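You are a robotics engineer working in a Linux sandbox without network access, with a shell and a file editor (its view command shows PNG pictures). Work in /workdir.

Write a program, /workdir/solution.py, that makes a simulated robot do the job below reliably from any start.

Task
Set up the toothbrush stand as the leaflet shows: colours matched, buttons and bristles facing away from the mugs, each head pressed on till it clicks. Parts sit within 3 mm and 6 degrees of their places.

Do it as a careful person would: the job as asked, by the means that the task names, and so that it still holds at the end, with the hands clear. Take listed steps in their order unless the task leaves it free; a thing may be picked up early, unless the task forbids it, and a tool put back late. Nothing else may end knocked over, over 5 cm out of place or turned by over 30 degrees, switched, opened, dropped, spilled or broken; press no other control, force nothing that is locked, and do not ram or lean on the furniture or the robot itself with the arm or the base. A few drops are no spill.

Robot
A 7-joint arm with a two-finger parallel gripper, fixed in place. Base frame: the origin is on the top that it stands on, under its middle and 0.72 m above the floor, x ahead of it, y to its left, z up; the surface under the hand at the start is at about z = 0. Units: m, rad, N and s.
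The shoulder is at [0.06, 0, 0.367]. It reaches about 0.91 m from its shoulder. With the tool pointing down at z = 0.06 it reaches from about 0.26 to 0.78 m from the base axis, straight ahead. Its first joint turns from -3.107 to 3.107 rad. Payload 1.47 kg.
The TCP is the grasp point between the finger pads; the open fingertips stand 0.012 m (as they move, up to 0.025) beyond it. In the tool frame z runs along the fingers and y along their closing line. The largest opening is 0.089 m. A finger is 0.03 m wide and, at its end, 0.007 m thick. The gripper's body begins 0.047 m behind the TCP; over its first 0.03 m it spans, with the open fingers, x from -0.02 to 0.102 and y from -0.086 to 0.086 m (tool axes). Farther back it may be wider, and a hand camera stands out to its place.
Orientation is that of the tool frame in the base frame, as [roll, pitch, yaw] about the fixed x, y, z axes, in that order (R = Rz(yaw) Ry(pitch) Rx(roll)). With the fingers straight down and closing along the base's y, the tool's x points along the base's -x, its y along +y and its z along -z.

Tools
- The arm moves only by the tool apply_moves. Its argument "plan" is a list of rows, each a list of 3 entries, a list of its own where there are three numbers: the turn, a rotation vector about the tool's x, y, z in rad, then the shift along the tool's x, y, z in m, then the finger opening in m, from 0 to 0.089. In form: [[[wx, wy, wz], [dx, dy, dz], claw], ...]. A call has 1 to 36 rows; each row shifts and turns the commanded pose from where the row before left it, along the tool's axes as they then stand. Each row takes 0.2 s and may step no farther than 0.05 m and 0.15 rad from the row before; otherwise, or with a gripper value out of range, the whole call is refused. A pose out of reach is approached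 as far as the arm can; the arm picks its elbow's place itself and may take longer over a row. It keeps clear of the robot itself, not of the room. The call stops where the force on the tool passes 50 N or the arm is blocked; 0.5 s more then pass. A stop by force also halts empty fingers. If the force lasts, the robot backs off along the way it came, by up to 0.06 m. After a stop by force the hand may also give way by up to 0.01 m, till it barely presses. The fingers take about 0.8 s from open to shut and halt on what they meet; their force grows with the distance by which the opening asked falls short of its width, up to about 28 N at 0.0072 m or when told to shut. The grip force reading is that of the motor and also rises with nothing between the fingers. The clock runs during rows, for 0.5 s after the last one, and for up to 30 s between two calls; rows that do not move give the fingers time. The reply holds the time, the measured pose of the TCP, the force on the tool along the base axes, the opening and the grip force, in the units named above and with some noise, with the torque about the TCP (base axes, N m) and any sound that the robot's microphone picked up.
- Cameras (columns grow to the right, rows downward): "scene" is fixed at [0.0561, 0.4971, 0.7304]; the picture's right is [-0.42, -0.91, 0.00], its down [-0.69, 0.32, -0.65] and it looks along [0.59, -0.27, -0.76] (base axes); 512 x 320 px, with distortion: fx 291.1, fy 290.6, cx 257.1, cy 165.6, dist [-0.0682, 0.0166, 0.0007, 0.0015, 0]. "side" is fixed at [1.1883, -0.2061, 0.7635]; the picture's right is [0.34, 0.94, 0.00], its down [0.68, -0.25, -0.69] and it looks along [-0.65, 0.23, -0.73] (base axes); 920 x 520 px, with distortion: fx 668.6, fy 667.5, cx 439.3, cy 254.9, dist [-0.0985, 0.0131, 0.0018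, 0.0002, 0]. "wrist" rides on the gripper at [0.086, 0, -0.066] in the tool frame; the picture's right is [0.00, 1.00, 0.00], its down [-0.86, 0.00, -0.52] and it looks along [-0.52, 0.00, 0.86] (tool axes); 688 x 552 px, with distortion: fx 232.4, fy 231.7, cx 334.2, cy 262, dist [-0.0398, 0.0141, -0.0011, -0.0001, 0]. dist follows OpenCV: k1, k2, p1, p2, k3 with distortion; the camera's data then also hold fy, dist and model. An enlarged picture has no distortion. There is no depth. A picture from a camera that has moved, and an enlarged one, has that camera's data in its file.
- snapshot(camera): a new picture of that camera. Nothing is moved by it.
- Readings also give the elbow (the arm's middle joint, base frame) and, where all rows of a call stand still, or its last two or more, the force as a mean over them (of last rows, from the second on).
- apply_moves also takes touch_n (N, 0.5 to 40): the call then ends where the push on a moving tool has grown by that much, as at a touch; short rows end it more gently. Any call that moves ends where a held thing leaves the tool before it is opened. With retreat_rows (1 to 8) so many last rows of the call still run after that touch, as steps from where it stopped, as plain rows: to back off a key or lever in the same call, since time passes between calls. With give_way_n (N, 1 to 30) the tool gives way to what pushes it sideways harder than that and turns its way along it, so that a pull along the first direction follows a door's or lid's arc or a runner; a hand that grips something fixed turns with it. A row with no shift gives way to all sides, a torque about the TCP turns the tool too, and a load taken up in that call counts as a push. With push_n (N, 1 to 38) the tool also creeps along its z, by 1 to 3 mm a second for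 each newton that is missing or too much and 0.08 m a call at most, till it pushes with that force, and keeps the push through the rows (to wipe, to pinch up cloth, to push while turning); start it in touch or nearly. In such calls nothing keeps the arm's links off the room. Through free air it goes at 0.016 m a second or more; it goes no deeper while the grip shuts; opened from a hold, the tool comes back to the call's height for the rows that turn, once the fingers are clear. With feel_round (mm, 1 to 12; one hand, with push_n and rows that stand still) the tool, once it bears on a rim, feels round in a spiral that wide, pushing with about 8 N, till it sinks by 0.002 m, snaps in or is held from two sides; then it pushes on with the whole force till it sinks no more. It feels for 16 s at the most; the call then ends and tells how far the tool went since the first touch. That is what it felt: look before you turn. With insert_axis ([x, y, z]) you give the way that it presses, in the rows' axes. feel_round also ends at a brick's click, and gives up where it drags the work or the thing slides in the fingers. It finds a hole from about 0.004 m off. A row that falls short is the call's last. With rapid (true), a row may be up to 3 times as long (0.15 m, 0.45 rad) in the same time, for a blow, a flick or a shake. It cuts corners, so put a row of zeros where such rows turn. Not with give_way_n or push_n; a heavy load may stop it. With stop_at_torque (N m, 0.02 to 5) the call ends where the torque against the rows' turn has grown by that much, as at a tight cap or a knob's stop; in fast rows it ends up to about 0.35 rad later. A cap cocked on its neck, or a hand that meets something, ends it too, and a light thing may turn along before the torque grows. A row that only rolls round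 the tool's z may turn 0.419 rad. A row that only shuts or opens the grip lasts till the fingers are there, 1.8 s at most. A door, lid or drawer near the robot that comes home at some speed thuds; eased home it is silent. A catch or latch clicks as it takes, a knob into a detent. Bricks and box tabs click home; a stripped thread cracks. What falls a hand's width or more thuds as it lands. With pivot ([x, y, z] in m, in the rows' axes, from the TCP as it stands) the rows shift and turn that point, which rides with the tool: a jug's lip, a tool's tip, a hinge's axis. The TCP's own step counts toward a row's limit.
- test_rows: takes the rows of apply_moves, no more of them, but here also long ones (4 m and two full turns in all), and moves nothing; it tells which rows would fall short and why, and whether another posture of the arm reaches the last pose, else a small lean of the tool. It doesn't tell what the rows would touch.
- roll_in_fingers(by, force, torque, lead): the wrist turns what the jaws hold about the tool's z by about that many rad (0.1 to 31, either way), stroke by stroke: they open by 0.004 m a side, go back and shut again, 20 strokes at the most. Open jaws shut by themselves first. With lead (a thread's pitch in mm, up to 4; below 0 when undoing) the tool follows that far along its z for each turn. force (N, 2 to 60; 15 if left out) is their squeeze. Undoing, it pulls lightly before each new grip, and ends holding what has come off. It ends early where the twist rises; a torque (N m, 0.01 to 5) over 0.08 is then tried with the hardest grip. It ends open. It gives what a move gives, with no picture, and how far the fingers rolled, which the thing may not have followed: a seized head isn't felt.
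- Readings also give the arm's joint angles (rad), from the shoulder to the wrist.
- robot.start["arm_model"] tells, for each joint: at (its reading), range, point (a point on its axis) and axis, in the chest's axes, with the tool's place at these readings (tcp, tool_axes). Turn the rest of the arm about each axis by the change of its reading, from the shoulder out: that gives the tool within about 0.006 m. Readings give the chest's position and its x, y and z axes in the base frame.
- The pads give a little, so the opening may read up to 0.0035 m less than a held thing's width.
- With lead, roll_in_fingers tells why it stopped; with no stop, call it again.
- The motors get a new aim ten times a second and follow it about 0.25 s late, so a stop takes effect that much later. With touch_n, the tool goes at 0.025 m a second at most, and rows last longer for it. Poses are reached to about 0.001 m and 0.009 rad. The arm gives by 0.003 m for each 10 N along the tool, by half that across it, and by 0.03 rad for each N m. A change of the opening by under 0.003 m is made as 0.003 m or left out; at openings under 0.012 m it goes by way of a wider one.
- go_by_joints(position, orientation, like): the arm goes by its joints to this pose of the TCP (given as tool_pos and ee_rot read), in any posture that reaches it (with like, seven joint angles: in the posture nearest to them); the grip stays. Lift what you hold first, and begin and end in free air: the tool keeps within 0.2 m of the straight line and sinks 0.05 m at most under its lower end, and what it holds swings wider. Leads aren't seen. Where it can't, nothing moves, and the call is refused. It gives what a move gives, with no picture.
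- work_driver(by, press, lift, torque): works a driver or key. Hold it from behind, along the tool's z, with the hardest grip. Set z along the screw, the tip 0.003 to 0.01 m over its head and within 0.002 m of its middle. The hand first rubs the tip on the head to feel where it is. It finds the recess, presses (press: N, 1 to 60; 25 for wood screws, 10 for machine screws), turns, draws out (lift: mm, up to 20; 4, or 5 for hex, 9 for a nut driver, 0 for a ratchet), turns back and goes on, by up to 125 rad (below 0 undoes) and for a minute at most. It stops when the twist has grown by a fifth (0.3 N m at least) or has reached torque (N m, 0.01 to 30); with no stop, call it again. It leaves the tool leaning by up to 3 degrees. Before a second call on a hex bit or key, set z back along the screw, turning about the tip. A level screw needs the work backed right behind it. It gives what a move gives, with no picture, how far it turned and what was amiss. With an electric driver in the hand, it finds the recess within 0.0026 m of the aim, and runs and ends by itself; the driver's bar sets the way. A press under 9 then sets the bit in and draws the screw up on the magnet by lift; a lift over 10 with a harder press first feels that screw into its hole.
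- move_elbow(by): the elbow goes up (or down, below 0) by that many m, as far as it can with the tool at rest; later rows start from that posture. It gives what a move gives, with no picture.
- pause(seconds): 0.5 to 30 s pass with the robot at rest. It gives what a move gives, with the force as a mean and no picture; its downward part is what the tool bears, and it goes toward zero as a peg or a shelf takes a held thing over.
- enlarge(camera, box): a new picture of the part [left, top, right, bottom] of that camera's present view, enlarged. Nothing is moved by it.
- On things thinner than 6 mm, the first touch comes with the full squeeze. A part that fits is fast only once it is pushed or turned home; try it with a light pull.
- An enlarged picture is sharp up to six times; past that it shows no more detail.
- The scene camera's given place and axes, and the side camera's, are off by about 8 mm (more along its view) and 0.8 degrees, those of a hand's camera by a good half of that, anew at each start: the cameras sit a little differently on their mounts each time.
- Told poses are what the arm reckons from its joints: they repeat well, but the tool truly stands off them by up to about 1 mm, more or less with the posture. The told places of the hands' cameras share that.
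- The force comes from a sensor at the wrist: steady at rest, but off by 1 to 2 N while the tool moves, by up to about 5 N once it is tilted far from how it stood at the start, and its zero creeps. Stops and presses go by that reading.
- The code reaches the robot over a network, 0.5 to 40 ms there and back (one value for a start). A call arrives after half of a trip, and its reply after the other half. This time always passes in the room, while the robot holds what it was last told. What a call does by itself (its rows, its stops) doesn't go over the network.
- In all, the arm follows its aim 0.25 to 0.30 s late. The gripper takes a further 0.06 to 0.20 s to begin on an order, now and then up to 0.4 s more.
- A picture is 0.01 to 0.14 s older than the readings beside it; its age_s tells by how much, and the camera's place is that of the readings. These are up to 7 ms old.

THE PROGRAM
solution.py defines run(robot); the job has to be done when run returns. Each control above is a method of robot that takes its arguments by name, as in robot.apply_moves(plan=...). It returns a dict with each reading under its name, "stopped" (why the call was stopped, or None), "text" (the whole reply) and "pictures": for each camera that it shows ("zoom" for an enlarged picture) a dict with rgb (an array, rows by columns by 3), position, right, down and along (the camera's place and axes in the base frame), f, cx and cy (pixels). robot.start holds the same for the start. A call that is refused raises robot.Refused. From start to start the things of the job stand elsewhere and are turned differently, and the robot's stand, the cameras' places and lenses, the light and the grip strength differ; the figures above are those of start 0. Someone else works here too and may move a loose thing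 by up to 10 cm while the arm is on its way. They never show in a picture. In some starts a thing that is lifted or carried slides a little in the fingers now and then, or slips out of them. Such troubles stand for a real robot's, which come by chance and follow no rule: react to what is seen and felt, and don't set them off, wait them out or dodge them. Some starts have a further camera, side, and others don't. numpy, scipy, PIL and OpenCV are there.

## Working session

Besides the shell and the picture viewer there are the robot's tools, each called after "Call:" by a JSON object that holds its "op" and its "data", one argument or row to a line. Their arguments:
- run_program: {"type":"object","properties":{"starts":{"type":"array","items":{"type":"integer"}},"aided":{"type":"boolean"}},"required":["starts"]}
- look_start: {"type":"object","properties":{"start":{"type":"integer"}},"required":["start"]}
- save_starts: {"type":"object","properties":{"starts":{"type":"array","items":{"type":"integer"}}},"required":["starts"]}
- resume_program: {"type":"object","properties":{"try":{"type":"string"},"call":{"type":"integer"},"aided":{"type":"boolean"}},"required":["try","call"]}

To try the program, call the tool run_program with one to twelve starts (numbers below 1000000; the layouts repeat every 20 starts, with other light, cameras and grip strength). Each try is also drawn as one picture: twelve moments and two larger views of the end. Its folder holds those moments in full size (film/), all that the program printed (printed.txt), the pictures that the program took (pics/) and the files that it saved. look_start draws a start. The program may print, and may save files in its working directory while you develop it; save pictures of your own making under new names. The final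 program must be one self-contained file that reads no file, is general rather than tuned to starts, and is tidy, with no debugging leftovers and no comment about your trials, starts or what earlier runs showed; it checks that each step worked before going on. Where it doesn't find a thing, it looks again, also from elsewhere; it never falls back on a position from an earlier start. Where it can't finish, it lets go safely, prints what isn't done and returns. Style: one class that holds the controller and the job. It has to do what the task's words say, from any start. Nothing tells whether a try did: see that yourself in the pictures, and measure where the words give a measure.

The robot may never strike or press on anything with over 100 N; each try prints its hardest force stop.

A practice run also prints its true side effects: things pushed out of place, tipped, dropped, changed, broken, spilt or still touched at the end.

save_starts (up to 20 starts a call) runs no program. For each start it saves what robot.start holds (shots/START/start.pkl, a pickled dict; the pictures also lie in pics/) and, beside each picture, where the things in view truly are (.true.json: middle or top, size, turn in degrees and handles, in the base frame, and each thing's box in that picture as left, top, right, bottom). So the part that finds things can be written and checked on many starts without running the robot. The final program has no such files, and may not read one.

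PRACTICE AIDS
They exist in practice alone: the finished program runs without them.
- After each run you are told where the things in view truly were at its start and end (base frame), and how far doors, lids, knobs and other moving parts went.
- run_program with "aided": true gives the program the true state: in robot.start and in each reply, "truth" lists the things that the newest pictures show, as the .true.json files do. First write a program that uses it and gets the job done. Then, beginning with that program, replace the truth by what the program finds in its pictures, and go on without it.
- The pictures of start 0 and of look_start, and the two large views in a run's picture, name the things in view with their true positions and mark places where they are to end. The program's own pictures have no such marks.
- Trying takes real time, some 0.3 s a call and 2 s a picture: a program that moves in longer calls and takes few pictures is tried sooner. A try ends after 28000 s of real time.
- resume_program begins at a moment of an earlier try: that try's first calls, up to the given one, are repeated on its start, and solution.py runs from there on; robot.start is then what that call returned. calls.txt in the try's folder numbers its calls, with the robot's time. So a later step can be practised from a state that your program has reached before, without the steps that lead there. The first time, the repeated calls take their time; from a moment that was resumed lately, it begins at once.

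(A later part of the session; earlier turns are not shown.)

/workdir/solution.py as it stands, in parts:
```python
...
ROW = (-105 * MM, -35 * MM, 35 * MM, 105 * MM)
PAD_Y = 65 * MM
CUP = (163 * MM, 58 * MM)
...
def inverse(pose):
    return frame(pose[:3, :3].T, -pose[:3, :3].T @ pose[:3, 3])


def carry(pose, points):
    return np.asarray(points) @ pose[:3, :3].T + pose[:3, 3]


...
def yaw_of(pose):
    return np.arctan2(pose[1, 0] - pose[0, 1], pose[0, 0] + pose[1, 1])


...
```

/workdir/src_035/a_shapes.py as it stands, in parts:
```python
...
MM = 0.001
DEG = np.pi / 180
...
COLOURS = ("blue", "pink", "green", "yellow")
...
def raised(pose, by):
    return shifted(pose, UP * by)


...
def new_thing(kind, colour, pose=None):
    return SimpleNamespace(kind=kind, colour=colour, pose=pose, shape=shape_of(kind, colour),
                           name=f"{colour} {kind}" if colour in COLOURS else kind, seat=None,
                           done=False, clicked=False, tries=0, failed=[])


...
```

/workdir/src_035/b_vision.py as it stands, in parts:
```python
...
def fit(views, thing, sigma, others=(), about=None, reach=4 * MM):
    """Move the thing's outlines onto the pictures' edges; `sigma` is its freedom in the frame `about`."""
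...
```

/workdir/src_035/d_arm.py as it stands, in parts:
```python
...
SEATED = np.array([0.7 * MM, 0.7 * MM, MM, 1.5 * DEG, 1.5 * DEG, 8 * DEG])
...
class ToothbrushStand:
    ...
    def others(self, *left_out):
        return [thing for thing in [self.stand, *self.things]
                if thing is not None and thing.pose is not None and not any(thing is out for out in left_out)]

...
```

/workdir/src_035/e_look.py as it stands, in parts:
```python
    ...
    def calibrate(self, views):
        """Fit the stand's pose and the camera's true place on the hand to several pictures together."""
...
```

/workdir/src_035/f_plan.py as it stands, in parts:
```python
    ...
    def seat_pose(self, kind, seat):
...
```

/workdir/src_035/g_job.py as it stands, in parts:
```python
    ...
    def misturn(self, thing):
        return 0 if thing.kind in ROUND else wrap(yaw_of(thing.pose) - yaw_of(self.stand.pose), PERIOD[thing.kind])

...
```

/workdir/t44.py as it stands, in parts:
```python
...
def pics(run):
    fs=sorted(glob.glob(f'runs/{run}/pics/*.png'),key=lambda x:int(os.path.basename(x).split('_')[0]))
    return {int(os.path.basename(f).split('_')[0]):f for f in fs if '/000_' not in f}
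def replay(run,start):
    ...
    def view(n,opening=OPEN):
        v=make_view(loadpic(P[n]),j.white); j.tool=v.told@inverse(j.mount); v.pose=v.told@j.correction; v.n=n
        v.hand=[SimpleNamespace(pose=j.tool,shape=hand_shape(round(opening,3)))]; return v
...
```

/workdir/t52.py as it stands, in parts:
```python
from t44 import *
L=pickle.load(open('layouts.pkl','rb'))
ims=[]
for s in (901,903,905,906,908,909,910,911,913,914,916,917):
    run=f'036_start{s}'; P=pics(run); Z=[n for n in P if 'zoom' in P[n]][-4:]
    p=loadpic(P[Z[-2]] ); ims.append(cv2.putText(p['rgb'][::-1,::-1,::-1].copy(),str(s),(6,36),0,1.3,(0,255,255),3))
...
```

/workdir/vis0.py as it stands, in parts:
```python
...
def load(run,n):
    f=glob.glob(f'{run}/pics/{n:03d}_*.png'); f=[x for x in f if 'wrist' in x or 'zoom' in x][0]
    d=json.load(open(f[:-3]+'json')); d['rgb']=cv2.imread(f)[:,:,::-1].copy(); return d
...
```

View /workdir/v/o.png

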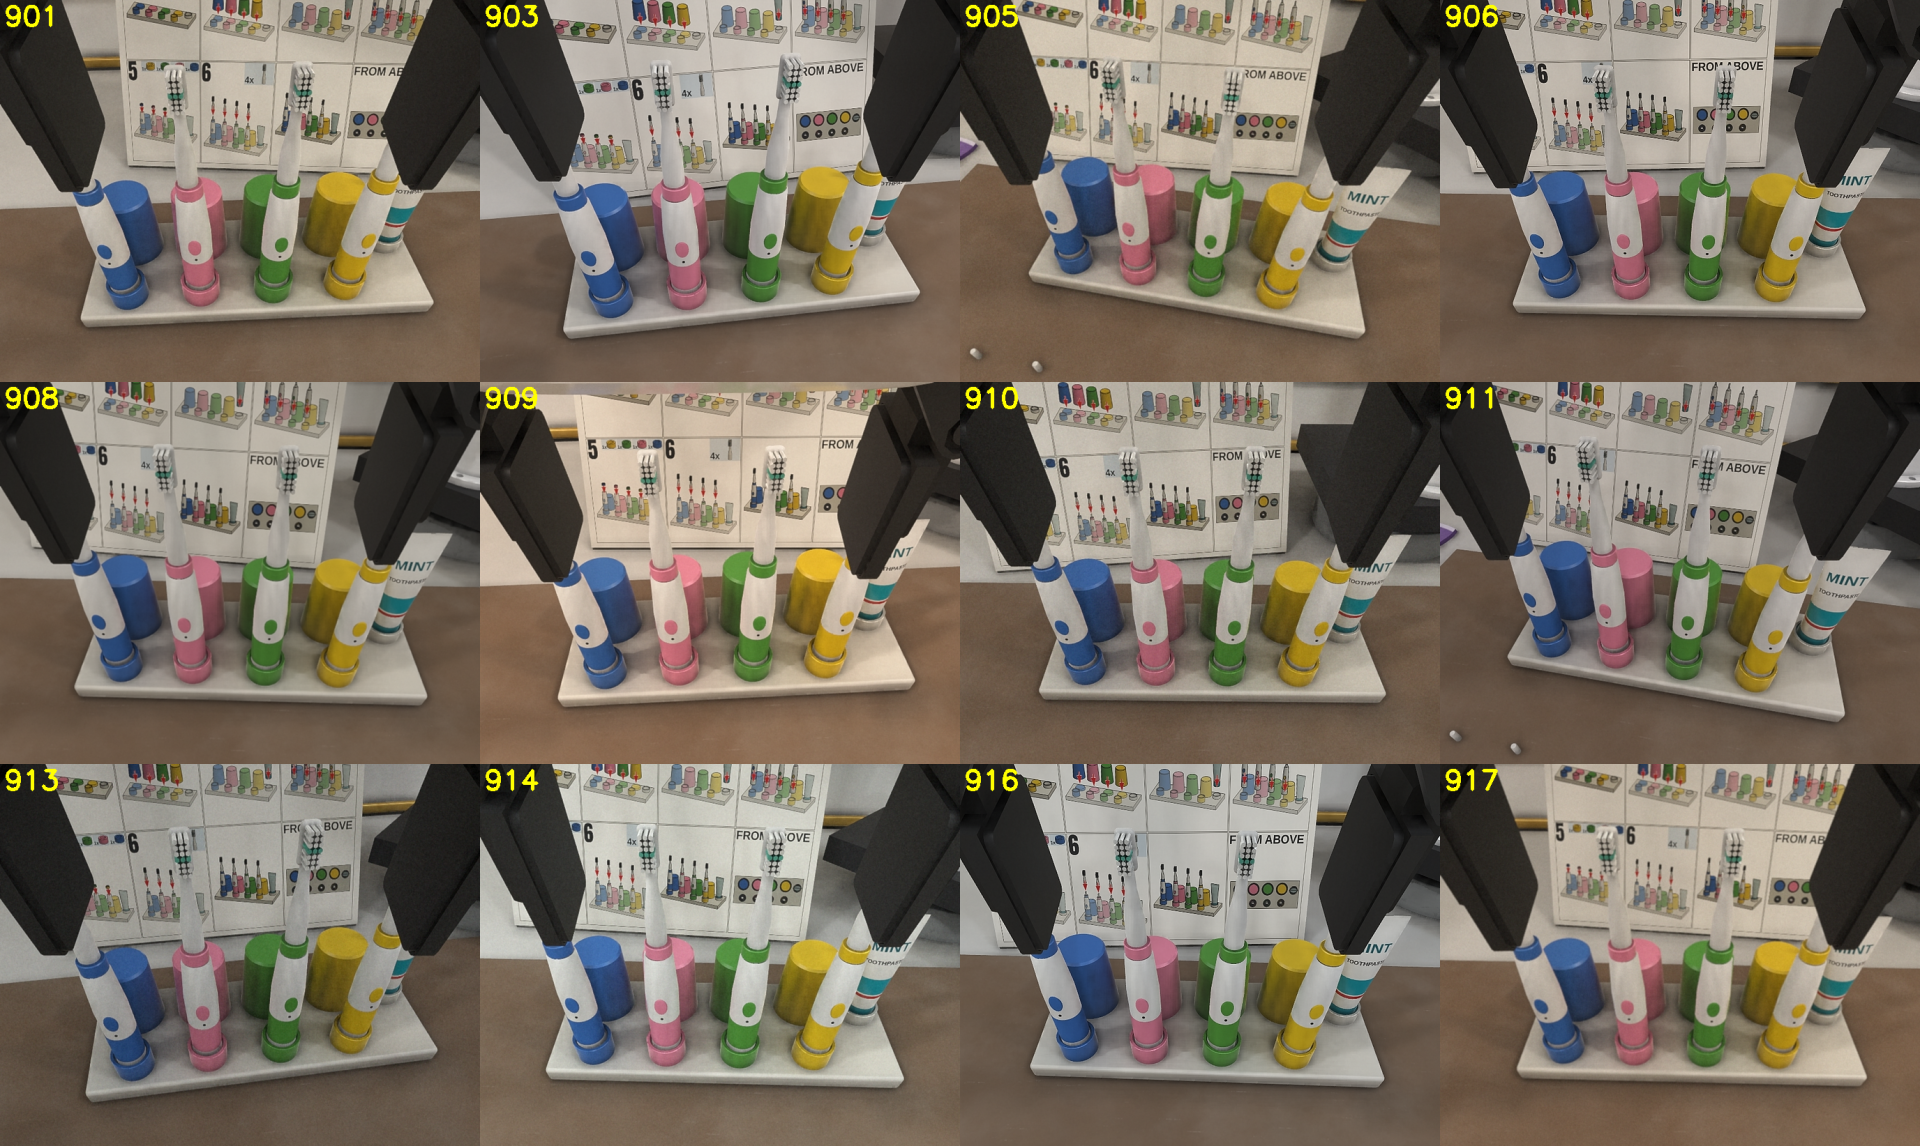

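```bash
cd /workdir && cat > t53.py <<'E'
from t44 import *
L=pickle.load(open('layouts.pkl','rb'))
for s in map(int,sys.argv[1:]):
    run=f'036_start{s}'; P=pics(run); Z=[n for n in P if 'zoom' in P[n]][-4:]
    j=replay(run,s%20 if os.path.exists(f'shots/{s%20}/start.pkl') else 803)
    j.stand=new_thing('stand',COLOURS,L[s%20][0]); j.surveyed=j.stand.pose
    first=[n for n in P if 'zoom' in P[n]][:4]
    j.calibrate([j.view(n) for n in first])
    views=[j.view(n) for n in Z]
    for kind in ('mug','handle','ring','head'):
        for c in COLOURS:
            t=new_thing(kind,None if kind=='head' else c); t.seat=c; t.pose=j.seat_pose(kind,c); j.things.append(t); t.done=True
            if kind=='handle': fit(views,t,SEATED,j.others(t))
    out=[]
    for t in j.things:
        if t.kind!='head': continue
        home=t.pose; r=[]
        for t.pose in (home,raised(home,6*MM)):
            r.append((fit(views,t,SEATED,j.others(t),reach=3*MM),t.pose))
        t.pose=r[0][1] if r[0][0]>r[1][0] else r[1][1]
        out.append(f"{t.seat[0]}: q {r[0][0]:.2f}/{r[1][0]:.2f} dz {(t.pose[2,3]-home[2,3])*1e3:+.1f} turn {j.misturn(t)/DEG:+.1f}")
    print(s,' | '.join(out),flush=True)
E
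grep -n "def seat_pose" -A14 src/*.py | head -30; (OMP_NUM_THREADS=1 python t53.py 901 903 905 906 908 909 > v/a.txt 2>&1 &); OMP_NUM_THREADS=1 python t53.py 910 911 913 914 916 917 > v/b.txt 2>&1; sleep 8; cat v/a.txt v/b.txt; grep -n -E "pause" runs/036_start905/calls.txt; ls runs/036_start905/pics | grep png | tr '\n' ' ' | tail -c 1500
```

```text
src/f_plan.py:19:    def seat_pose(self, kind, seat):
src/f_plan.py-20-        if kind == "tube":
src/f_plan.py-21-            return self.stand.pose @ frame(None, (*CUP, 0))
src/f_plan.py-22-        pose = self.stand.pose @ frame(None, (ROW[self.stand.colour.index(seat)], PAD_Y * (kind == "mug"), 0))
src/f_plan.py-23-        handle = self.part("handle", seat)
src/f_plan.py-24-        if kind in ("ring", "head") and handle.seat:
src/f_plan.py-25-            pose = handle.pose @ upright(0, 0, 0, yaw_of(pose) - yaw_of(handle.pose))
src/f_plan.py-26-        return pose @ frame(None, UP * {"ring": SHOULDER, "head": NECK}.get(kind, 0))
src/f_plan.py-27-
src/f_plan.py-28-    @staticmethod
src/f_plan.py-29-    def goals(thing, seat, pose):
src/f_plan.py-30-        """The seat with each pose that the part may have there."""
src/f_plan.py-31-        return [(seat, pose @ upright(0, 0, 0, spin)) for spin in np.arange(0, 359 * DEG, PERIOD[thing.kind])]
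src/f_plan.py-32-
src/f_plan.py-33-    def reach_costs(self, poses, rise):
Traceback (most recent call last):
  File "/workdir/t53.py", line 12, in <module>
    t=new_thing(kind,None if kind=='head' else c); t.seat=c; t.pose=j.seat_pose(kind,c); j.things.append(t); t.done=True
                                                                    ~~~~~~~~~~~^^^^^^^^
  File "src", line 1287, in seat_pose
  File "src", line 1268, in part
StopIteration
Traceback (most recent call last):
  File "/workdir/t53.py", line 12, in <module>
    t=new_thing(kind,None if kind=='head' else c); t.seat=c; t.pose=j.seat_pose(kind,c); j.things.append(t); t.done=True
                                                                    ~~~~~~~~~~~^^^^^^^^
  File "src", line 1287, in seat_pose
  File "src", line 1268, in part
StopIteration
420:420 768.2 s pause
.png 294_wrist.png 296_zoom.png 299_zoom.png 303_zoom.png 305_zoom.png 307_zoom.png 308_zoom.png 315_zoom.png 317_wrist.png 319_zoom.png 322_zoom.png 326_zoom.png 328_zoom.png 330_zoom.png 331_zoom.png 338_zoom.png 340_wrist.png 343_zoom.png 346_zoom.png 349_zoom.png 351_zoom.png 353_zoom.png 354_zoom.png 367_zoom.png 370_zoom.png 387_zoom.png 389_wrist.png 391_zoom.png 394_zoom.png 398_zoom.png 400_zoom.png 403_zoom.png 404_zoom.png 413_zoom.png 416_zoom.png 419_zoom.png 431_zoom.png 449_zoom.png 452_wrist.png 454_zoom.png 457_zoom.png 461_zoom.png 467_wrist.png 468_zoom.png 470_wrist.png 472_wrist.png 473_zoom.png 476_wrist.png 477_zoom.png 479_wrist.png 480_zoom.png 482_wrist.png 485_zoom.png 487_zoom.png 489_zoom.png 491_zoom.png 494_zoom.png 498_zoom.png 501_zoom.png 503_zoom.png 505_zoom.png 511_zoom.png 513_wrist.png 515_zoom.png 518_zoom.png 521_zoom.png 524_zoom.png 526_zoom.png 532_zoom.png 534_wrist.png 536_zoom.png 539_zoom.png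 543_zoom.png 545_zoom.png 547_zoom.png 548_zoom.png 556_zoom.png 559_zoom.png 574_zoom.png 576_wrist.png 578_zoom.png 581_zoom.png 586_zoom.png 588_zoom.png 590_zoom.png 591_zoom.png 600_zoom.png 603_zoom.png 618_zoom.png 620_wrist.png 621_zoom.png 624_wrist.png 626_wrist.png 627_zoom.png 629_wrist.png 630_zoom.png 632_wrist.png 633_zoom.png 635_wrist.png 638_zoom.png 639_zoom.png 642_zoom.png 653_zoom.png 656_wrist.png 657_zoom.png 659_wrist.png 661_wrist.png 662_zoom.png 664_wrist.png 665_zoom.png 667_wrist.png 668_zoom.png 670_wrist.png 
```

```bash
cd /workdir && sed -i "s/for kind in ('mug','handle','ring','head'):/for kind in ('handle','mug','ring','head'):/; s/t.seat=c; t.pose=j.seat_pose(kind,c); j.things.append(t); t.done=True/j.things.append(t); t.pose=j.seat_pose(kind,c); t.seat=c; t.done=True/" t53.py && (OMP_NUM_THREADS=1 python t53.py 901 903 905 906 908 909 > v/a.txt 2>&1 &); OMP_NUM_THREADS=1 python t53.py 910 911 913 914 916 917 > v/b.txt 2>&1; sleep 8; cat v/a.txt v/b.txt; sed -n 405,425p runs/036_start905/calls.txt | tr '\n' ';'; python - <<'E'
import cv2,glob,numpy as np
ims=[]
for n in (457,461,468,477,485,489,498,501,505,511,518,526,532,539,545,574):
    i=cv2.imread(f'runs/036_start905/pics/{n}_zoom.png')[::-1,::-1].copy(); i=cv2.resize(i,(440,350)); cv2.putText(i,str(n),(4,26),0,0.9,(0,255,255),2); ims.append(i)
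cv2.imwrite('v/o.png',np.vstack([np.hstack(ims[k:k+4]) for k in range(0,16,4)]))
E
```

```text
901 b: q 0.64/0.34 dz -0.9 turn +0.6 | p: q 1.06/0.48 dz -0.1 turn -1.6 | g: q 1.21/1.17 dz -0.2 turn -0.1 | y: q 0.86/0.53 dz -0.1 turn -1.2
903 b: q 0.70/0.69 dz -0.4 turn +0.1 | p: q 1.19/0.50 dz +0.1 turn -1.3 | g: q 1.21/0.69 dz -0.0 turn +0.2 | y: q 0.84/0.51 dz -0.6 turn -0.6
905 b: q 1.08/1.07 dz +0.5 turn -1.7 | p: q 1.25/0.66 dz +0.3 turn +0.4 | g: q 1.31/0.83 dz -0.1 turn -1.4 | y: q 0.66/0.63 dz +0.0 turn -1.6
906 b: q 0.90/0.90 dz +0.3 turn -2.3 | p: q 1.06/0.77 dz +0.7 turn -3.6 | g: q 0.97/0.59 dz -0.4 turn -2.2 | y: q 0.61/0.44 dz -0.1 turn -1.1
908 b: q 1.51/1.41 dz +0.4 turn -1.3 | p: q 1.21/0.92 dz -0.5 turn -0.1 | g: q 1.67/1.55 dz -0.2 turn +4.2 | y: q 1.64/1.56 dz +0.1 turn -1.3
909 b: q 0.85/0.83 dz +0.0 turn +0.4 | p: q 1.36/0.56 dz -0.1 turn -0.4 | g: q 1.33/1.32 dz -0.1 turn +2.1 | y: q 0.52/0.35 dz -0.6 turn -2.2
910 b: q 0.94/0.93 dz +0.2 turn -0.2 | p: q 1.22/0.51 dz -0.2 turn +1.9 | g: q 1.25/0.45 dz -0.5 turn -3.2 | y: q 0.66/0.32 dz -0.5 turn -1.0
911 b: q 1.09/1.09 dz +0.2 turn -3.1 | p: q 1.22/0.55 dz +0.0 turn +0.0 | g: q 1.30/0.78 dz -0.1 turn -3.1 | y: q 0.68/0.66 dz +0.0 turn -1.4
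913 b: q 0.75/0.76 dz +0.2 turn -0.5 | p: q 1.21/0.52 dz +0.2 turn +0.4 | g: q 1.22/1.21 dz +0.4 turn +2.7 | y: q 0.77/0.46 dz -0.6 turn -0.7
914 b: q 0.74/0.73 dz -0.1 turn -1.8 | p: q 1.27/0.64 dz +0.2 turn +1.0 | g: q 1.29/1.29 dz +0.0 turn +2.0 | y: q 0.68/0.37 dz +0.4 turn -0.5
916 b: q 0.74/0.76 dz +0.9 turn +3.4 | p: q 1.02/0.69 dz -0.1 turn -0.9 | g: q 1.03/0.73 dz -0.4 turn -5.8 | y: q 0.52/0.50 dz -0.2 turn -2.9
917 b: q 0.97/0.97 dz +0.3 turn -0.8 | p: q 1.21/0.51 dz -0.0 turn +2.3 | g: q 1.21/1.20 dz +0.1 turn -1.8 | y: q 1.02/0.90 dz -0.4 turn -2.0
405 741.4 s apply_moves;406 741.4 s enlarge;407 749.0 s apply_moves;408 749.1 s snapshot;409 750.2 s apply_moves;410 750.3 s enlarge;411 751.6 s apply_moves;412 756.8 s apply_moves;413 756.8 s enlarge;414 757.9 s apply_moves;415 759.5 s apply_moves;416 761.5 s apply_moves;417 761.5 s enlarge;418 763.0 s apply_moves;419 764.6 s apply_moves;420 768.2 s pause;421 771.2 s apply_moves;422 777.2 s apply_moves;423 777.2 s snapshot;424 777.4 s enlarge;425 781.1 s apply_moves;
```

View /workdir/v/o.png

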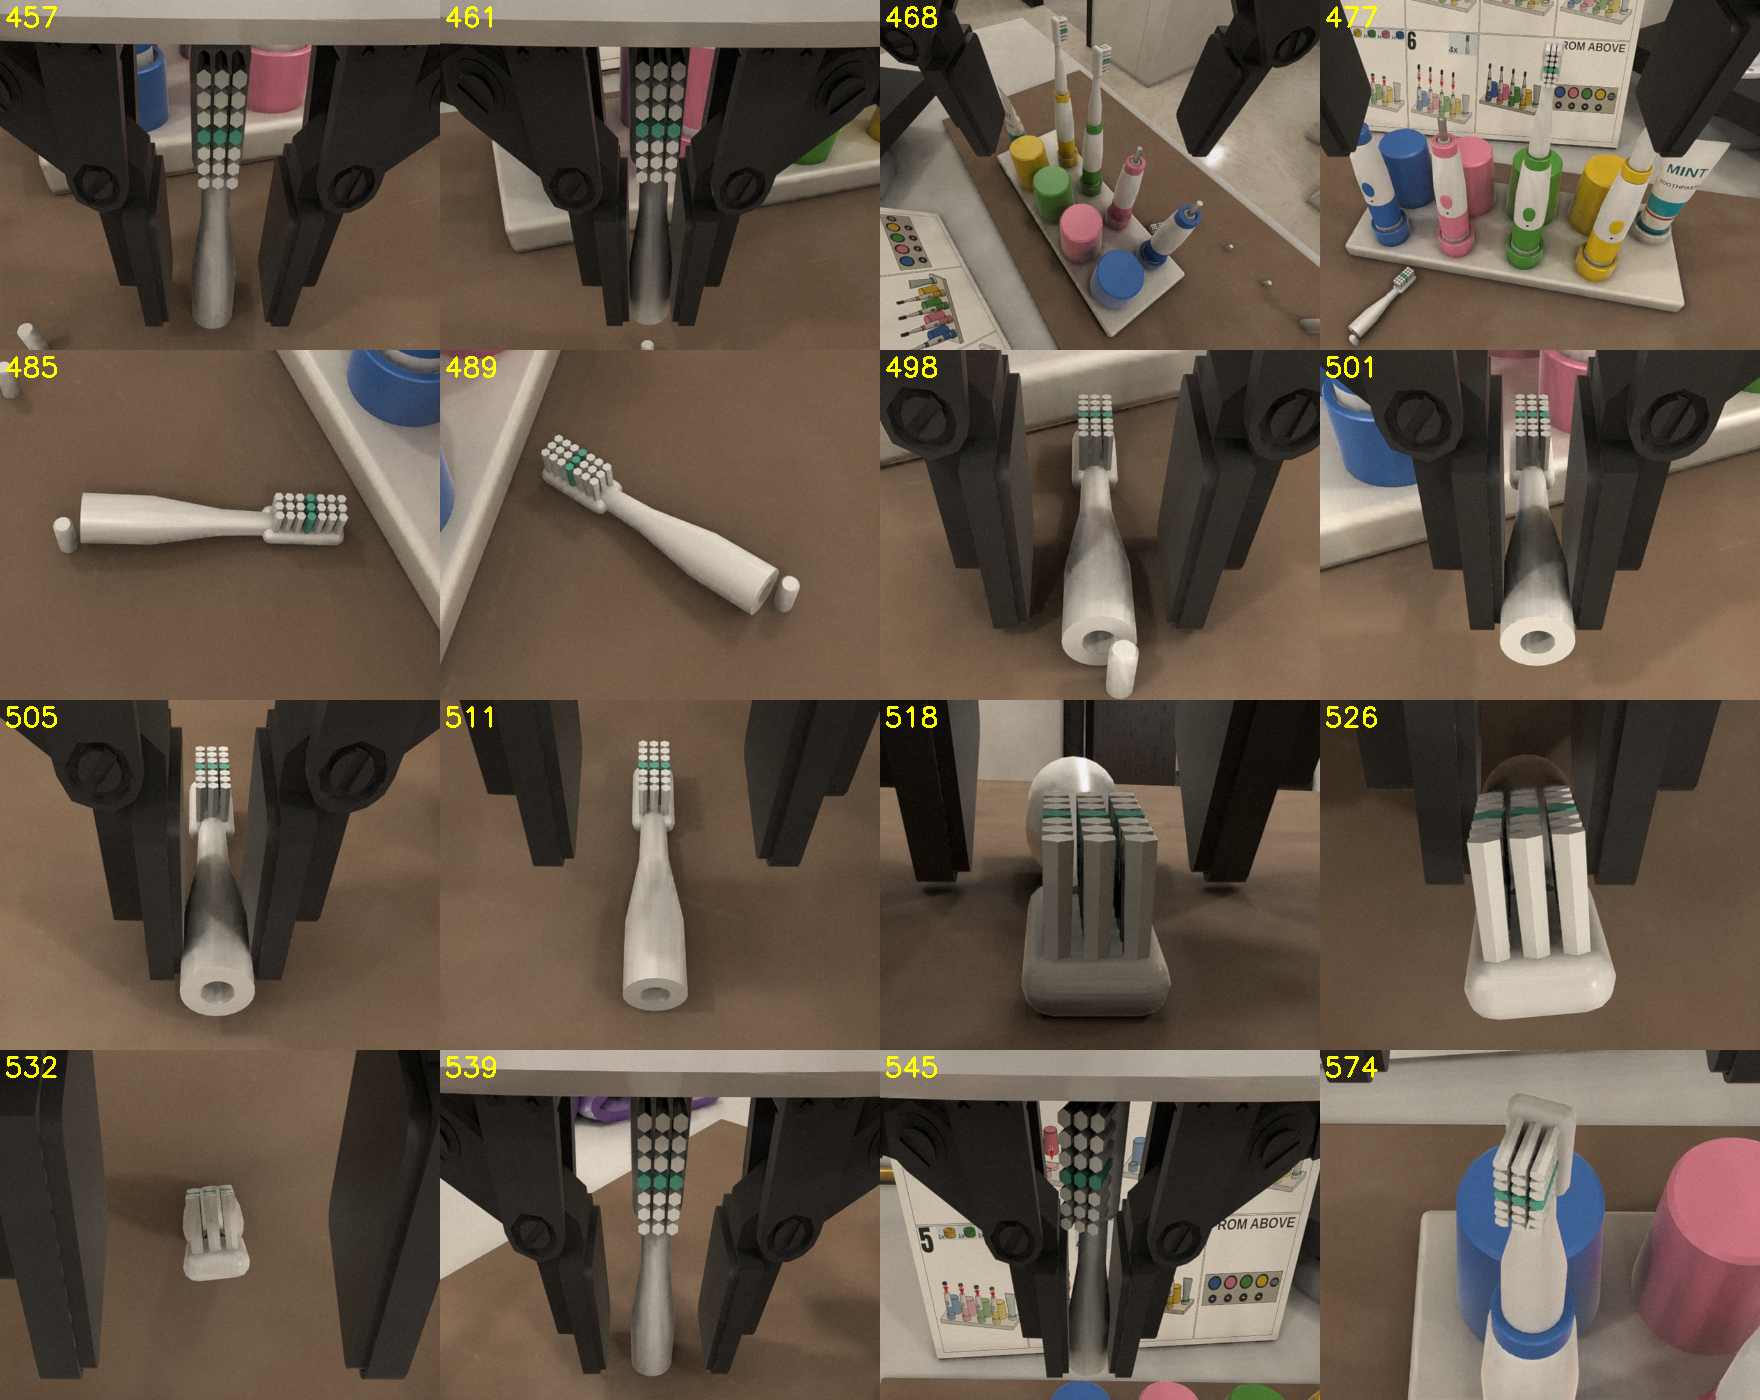

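```bash
cd /workdir && cat > t54.py <<'E'
from rp import *
L=pickle.load(open('layouts.pkl','rb'))
# per start: (mug, handle, ring) x 4 colours, tube, three heads; true x y in mm from the run's reply
T={901:"551 -178 597 -133 596 -133 501 -129 546 -83 546 -82 451 -79 497 -33 497 -34 401 -29 447 16 447 16 365 17 598 -132 449 17 499 -32",
903:"263 -516 328 -516 329 -516 263 -446 328 -445 328 -445 263 -375 328 -376 328 -376 263 -305 328 -306 328 -305 271 -247 330 -516 330 -306 330 -376",
905:"515 -72 561 -27 561 -27 465 -23 511 23 512 23 416 27 462 73 462 73 367 76 412 122 412 122 330 123 513 25 413 123 463 74",
906:"516 -143 562 -96 562 -96 465 -92 511 -47 511 -47 415 -44 462 1 462 1 367 6 412 51 412 51 330 52 563 -95 463 3 512 -46",
908:"516 -143 560 -97 560 -97 465 -93 512 -47 512 -47 416 -43 462 2 462 2 366 6 413 53 412 53 330 52 562 -96 414 54 464 4",
909:"551 -179 597 -132 597 -132 500 -128 547 -83 547 -83 451 -79 498 -33 498 -33 402 -29 447 16 447 17 365 16 598 -130 448 18 499 -32",
910:"263 -416 328 -416 328 -416 263 -345 329 -345 329 -344 262 -275 327 -275 327 -275 264 -205 328 -205 328 -204 271 -147 330 -416 329 -275 331 -345",
911:"515 -72 560 -26 560 -26 465 -23 512 23 511 23 416 27 461 72 462 73 366 77 413 123 413 122 330 122 562 -25 463 74 513 24",
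913:"516 -213 561 -167 561 -166 465 -163 511 -118 511 -118 416 -114 462 -68 462 -68 366 -64 412 -18 412 -19 331 -18 562 -165 414 -17 464 -66",
914:"515 -142 561 -97 562 -97 466 -93 511 -47 510 -47 416 -44 462 3 462 3 366 6 412 52 412 52 330 52 563 -96 413 53 463 5",
916:"585 -143 632 -96 632 -96 536 -93 582 -47 582 -47 487 -43 533 2 533 2 437 5 483 52 483 52 401 52 633 -95 485 54 534 3",
917:"585 -142 632 -96 631 -96 536 -94 581 -47 582 -47 487 -43 532 3 532 3 438 6 483 51 483 51 402 52 633 -95 485 53 534 5"}
for s,t in T.items():
    p=np.array(t.split(),float).reshape(-1,2)*MM; st=L[s%20][0]
    loc=carry(inverse(st),np.c_[p,np.zeros(len(p))])[:,:2]
    want=[(x,y) for x in ROW for y in (PAD_Y,0,0)]+[CUP]
    e=np.linalg.norm(loc[:13]-want,axis=1)/MM
    h=[(loc[k]-min(([x,0] for x in ROW),key=lambda w:abs(w[0]-loc[k,0])))/MM for k in (13,14,15)]
    print(s,'stand yaw %.1f'%(yaw_of(st)/DEG),'worst mm %.1f'%e.max(),'heads (middle incl. bristles)',np.round(h,1).tolist())
E
python t54.py; cmp solution.py final_035.py && cmp solution.py runs/036_start917/solution.py && python chk.py && sed -n 1,30p solution.py && grep -n "#" solution.py | cut -c1-150 && tail -5 solution.py
```

```text
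901 stand yaw 134.8 worst mm 2.6 heads (middle incl. bristles) [[-1.2, -3.2], [-0.5, -2.3], [-0.5, -3.3]]
903 stand yaw 90.0 worst mm 1.6 heads (middle incl. bristles) [[-1.0, -2.3], [-1.0, -2.3], [-1.0, -2.3]]
905 stand yaw 135.0 worst mm 1.2 heads (middle incl. bristles) [[-0.4, -2.7], [-0.4, -1.3], [-0.4, -2.0]]
906 stand yaw 135.0 worst mm 2.0 heads (middle incl. bristles) [[-0.4, -3.4], [-0.4, -2.0], [0.3, -2.0]]
908 stand yaw 135.0 worst mm 2.0 heads (middle incl. bristles) [[-0.4, -2.0], [0.3, -3.4], [-0.4, -3.4]]
909 stand yaw 134.8 worst mm 2.6 heads (middle incl. bristles) [[0.2, -4.6], [1.0, -2.3], [-0.5, -3.3]]
910 stand yaw 90.0 worst mm 1.6 heads (middle incl. bristles) [[-1.0, -2.3], [0.0, -1.3], [0.0, -3.3]]
911 stand yaw 135.0 worst mm 1.3 heads (middle incl. bristles) [[-0.4, -2.0], [-0.4, -2.0], [-1.1, -2.0]]
913 stand yaw 135.2 worst mm 1.2 heads (middle incl. bristles) [[0.4, -1.4], [-0.3, -2.3], [-0.3, -2.7]]
914 stand yaw 135.0 worst mm 1.7 heads (middle incl. bristles) [[-1.1, -2.7], [0.3, -2.0], [1.0, -3.4]]
916 stand yaw 135.2 worst mm 2.0 heads (middle incl. bristles) [[-0.1, -0.9], [-0.1, -2.5], [-0.8, -0.7]]
917 stand yaw 135.0 worst mm 1.3 heads (middle incl. bristles) [[0.3, -2.7], [-0.4, -2.7], [1.0, -3.4]]
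lines 1856 long [] False False trailing []
"""Set up the toothbrush stand in the leaflet's order: mugs, toothpaste, handles, rings, heads.

Every part is a few convex solids whose outlines are fitted to the pictures of the hand camera.
A part's frame has its origin in the middle of its foot and z up; buttons and bristles face -y.
The stand's frame has x along the row, toward the toothpaste, and y toward the mugs.
"""
from contextlib import suppress
from functools import lru_cache
from itertools import permutations, product
from types import SimpleNamespace

import cv2
import numpy as np
from scipy.spatial import ConvexHull, cKDTree
from scipy.spatial.transform import Rotation

MM = 0.001
DEG = np.pi / 180
UP = np.array([0.0, 0.0, 1.0])
OPEN = 0.089
TRIES = 11
ASKEW = 4.7 * DEG

COLOURS = ("blue", "pink", "green", "yellow")
ORDER = ("mug", "tube", "handle", "ring", "head")
# Hue from and to (degrees), least saturation, and least saturation under a sheen, after white balance.
HUES = {"blue": (200, 240, 0.30, 0.12), "pink": (318, 368, 0.22, 0.10), "green": (75, 140, 0.28, 0.12),
        "yellow": (36, 64, 0.50, 0.17), "teal": (148, 198, 0.28, 0.12)}

PLATE = 18 * MM
26:# Hue from and to (degrees), least saturation, and least saturation under a sheen, after white balance.
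36:# The turn about its axis after which a part looks the same again.
41:# Poses
115:# Shapes of the parts and the hand
274:# Matching shapes to pictures
501:# Finding things
503:# Where a part must (+1) and must not (-1) show a paint ("own": its colour): millimetres along its
504:# axis, toward the camera and to both sides.
516:# The ways that a fallen part's axis may point.
684:# Grasps and seats
686:# For each kind, in millimetres: width at the grip, height of the grip's middle and its distance from the fingertips.
688:# For a part that lies: widths and heights at which it can be gripped.
691:# How far a lying part rolls while it passes under the ends of the shut fingers.
693:# Which way the camera, in the stand's frame, best sees a part go into its seat.
695:# How far above its seat a part's foot first meets what takes it.
697:# How far above its seat a part is past all that can catch it; a head has a ledge in its bore that takes a push.
699:# How far a pose may be off, in shifts and turns: for a part on the mat, in its seat or fallen, and for the stand.
704:# The same for a held part, in millimetres and degrees along and about the tool's axes.
707:# Places round the stand, in its frame, where a part that has rolled away is looked for.
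709:# Points on the slab that the arm is bolted to.
763:        # A shallow grip keeps off the stand's plate, and one that is rolled round the axis reaches farther.
815:    # Moving
893:    # Keeping clear
932:        # Loose parts may have been moved, so the empty hand passes over the tallest of them.
955:            # A load may slide down in the fingers, so it passes higher over things than over the bare mat.
1010:    # Looking
1250:    # Planning
1302:        # With the camera right over it, a head hides the handle that it is to go on.
1378:        # A ring that is tipped over half way drops flat by itself.
1459:    # Taking a part
1574:    # Setting it down
1683:    # Finishing it
1727:            # A head that has clicked is stiff to turn, and the pads give.
1779:    # The job
        print(f"Not done: {', '.join(left)}" if left else "The stand is set up.")


def run(robot):
    ToothbrushStand(robot).run()
```

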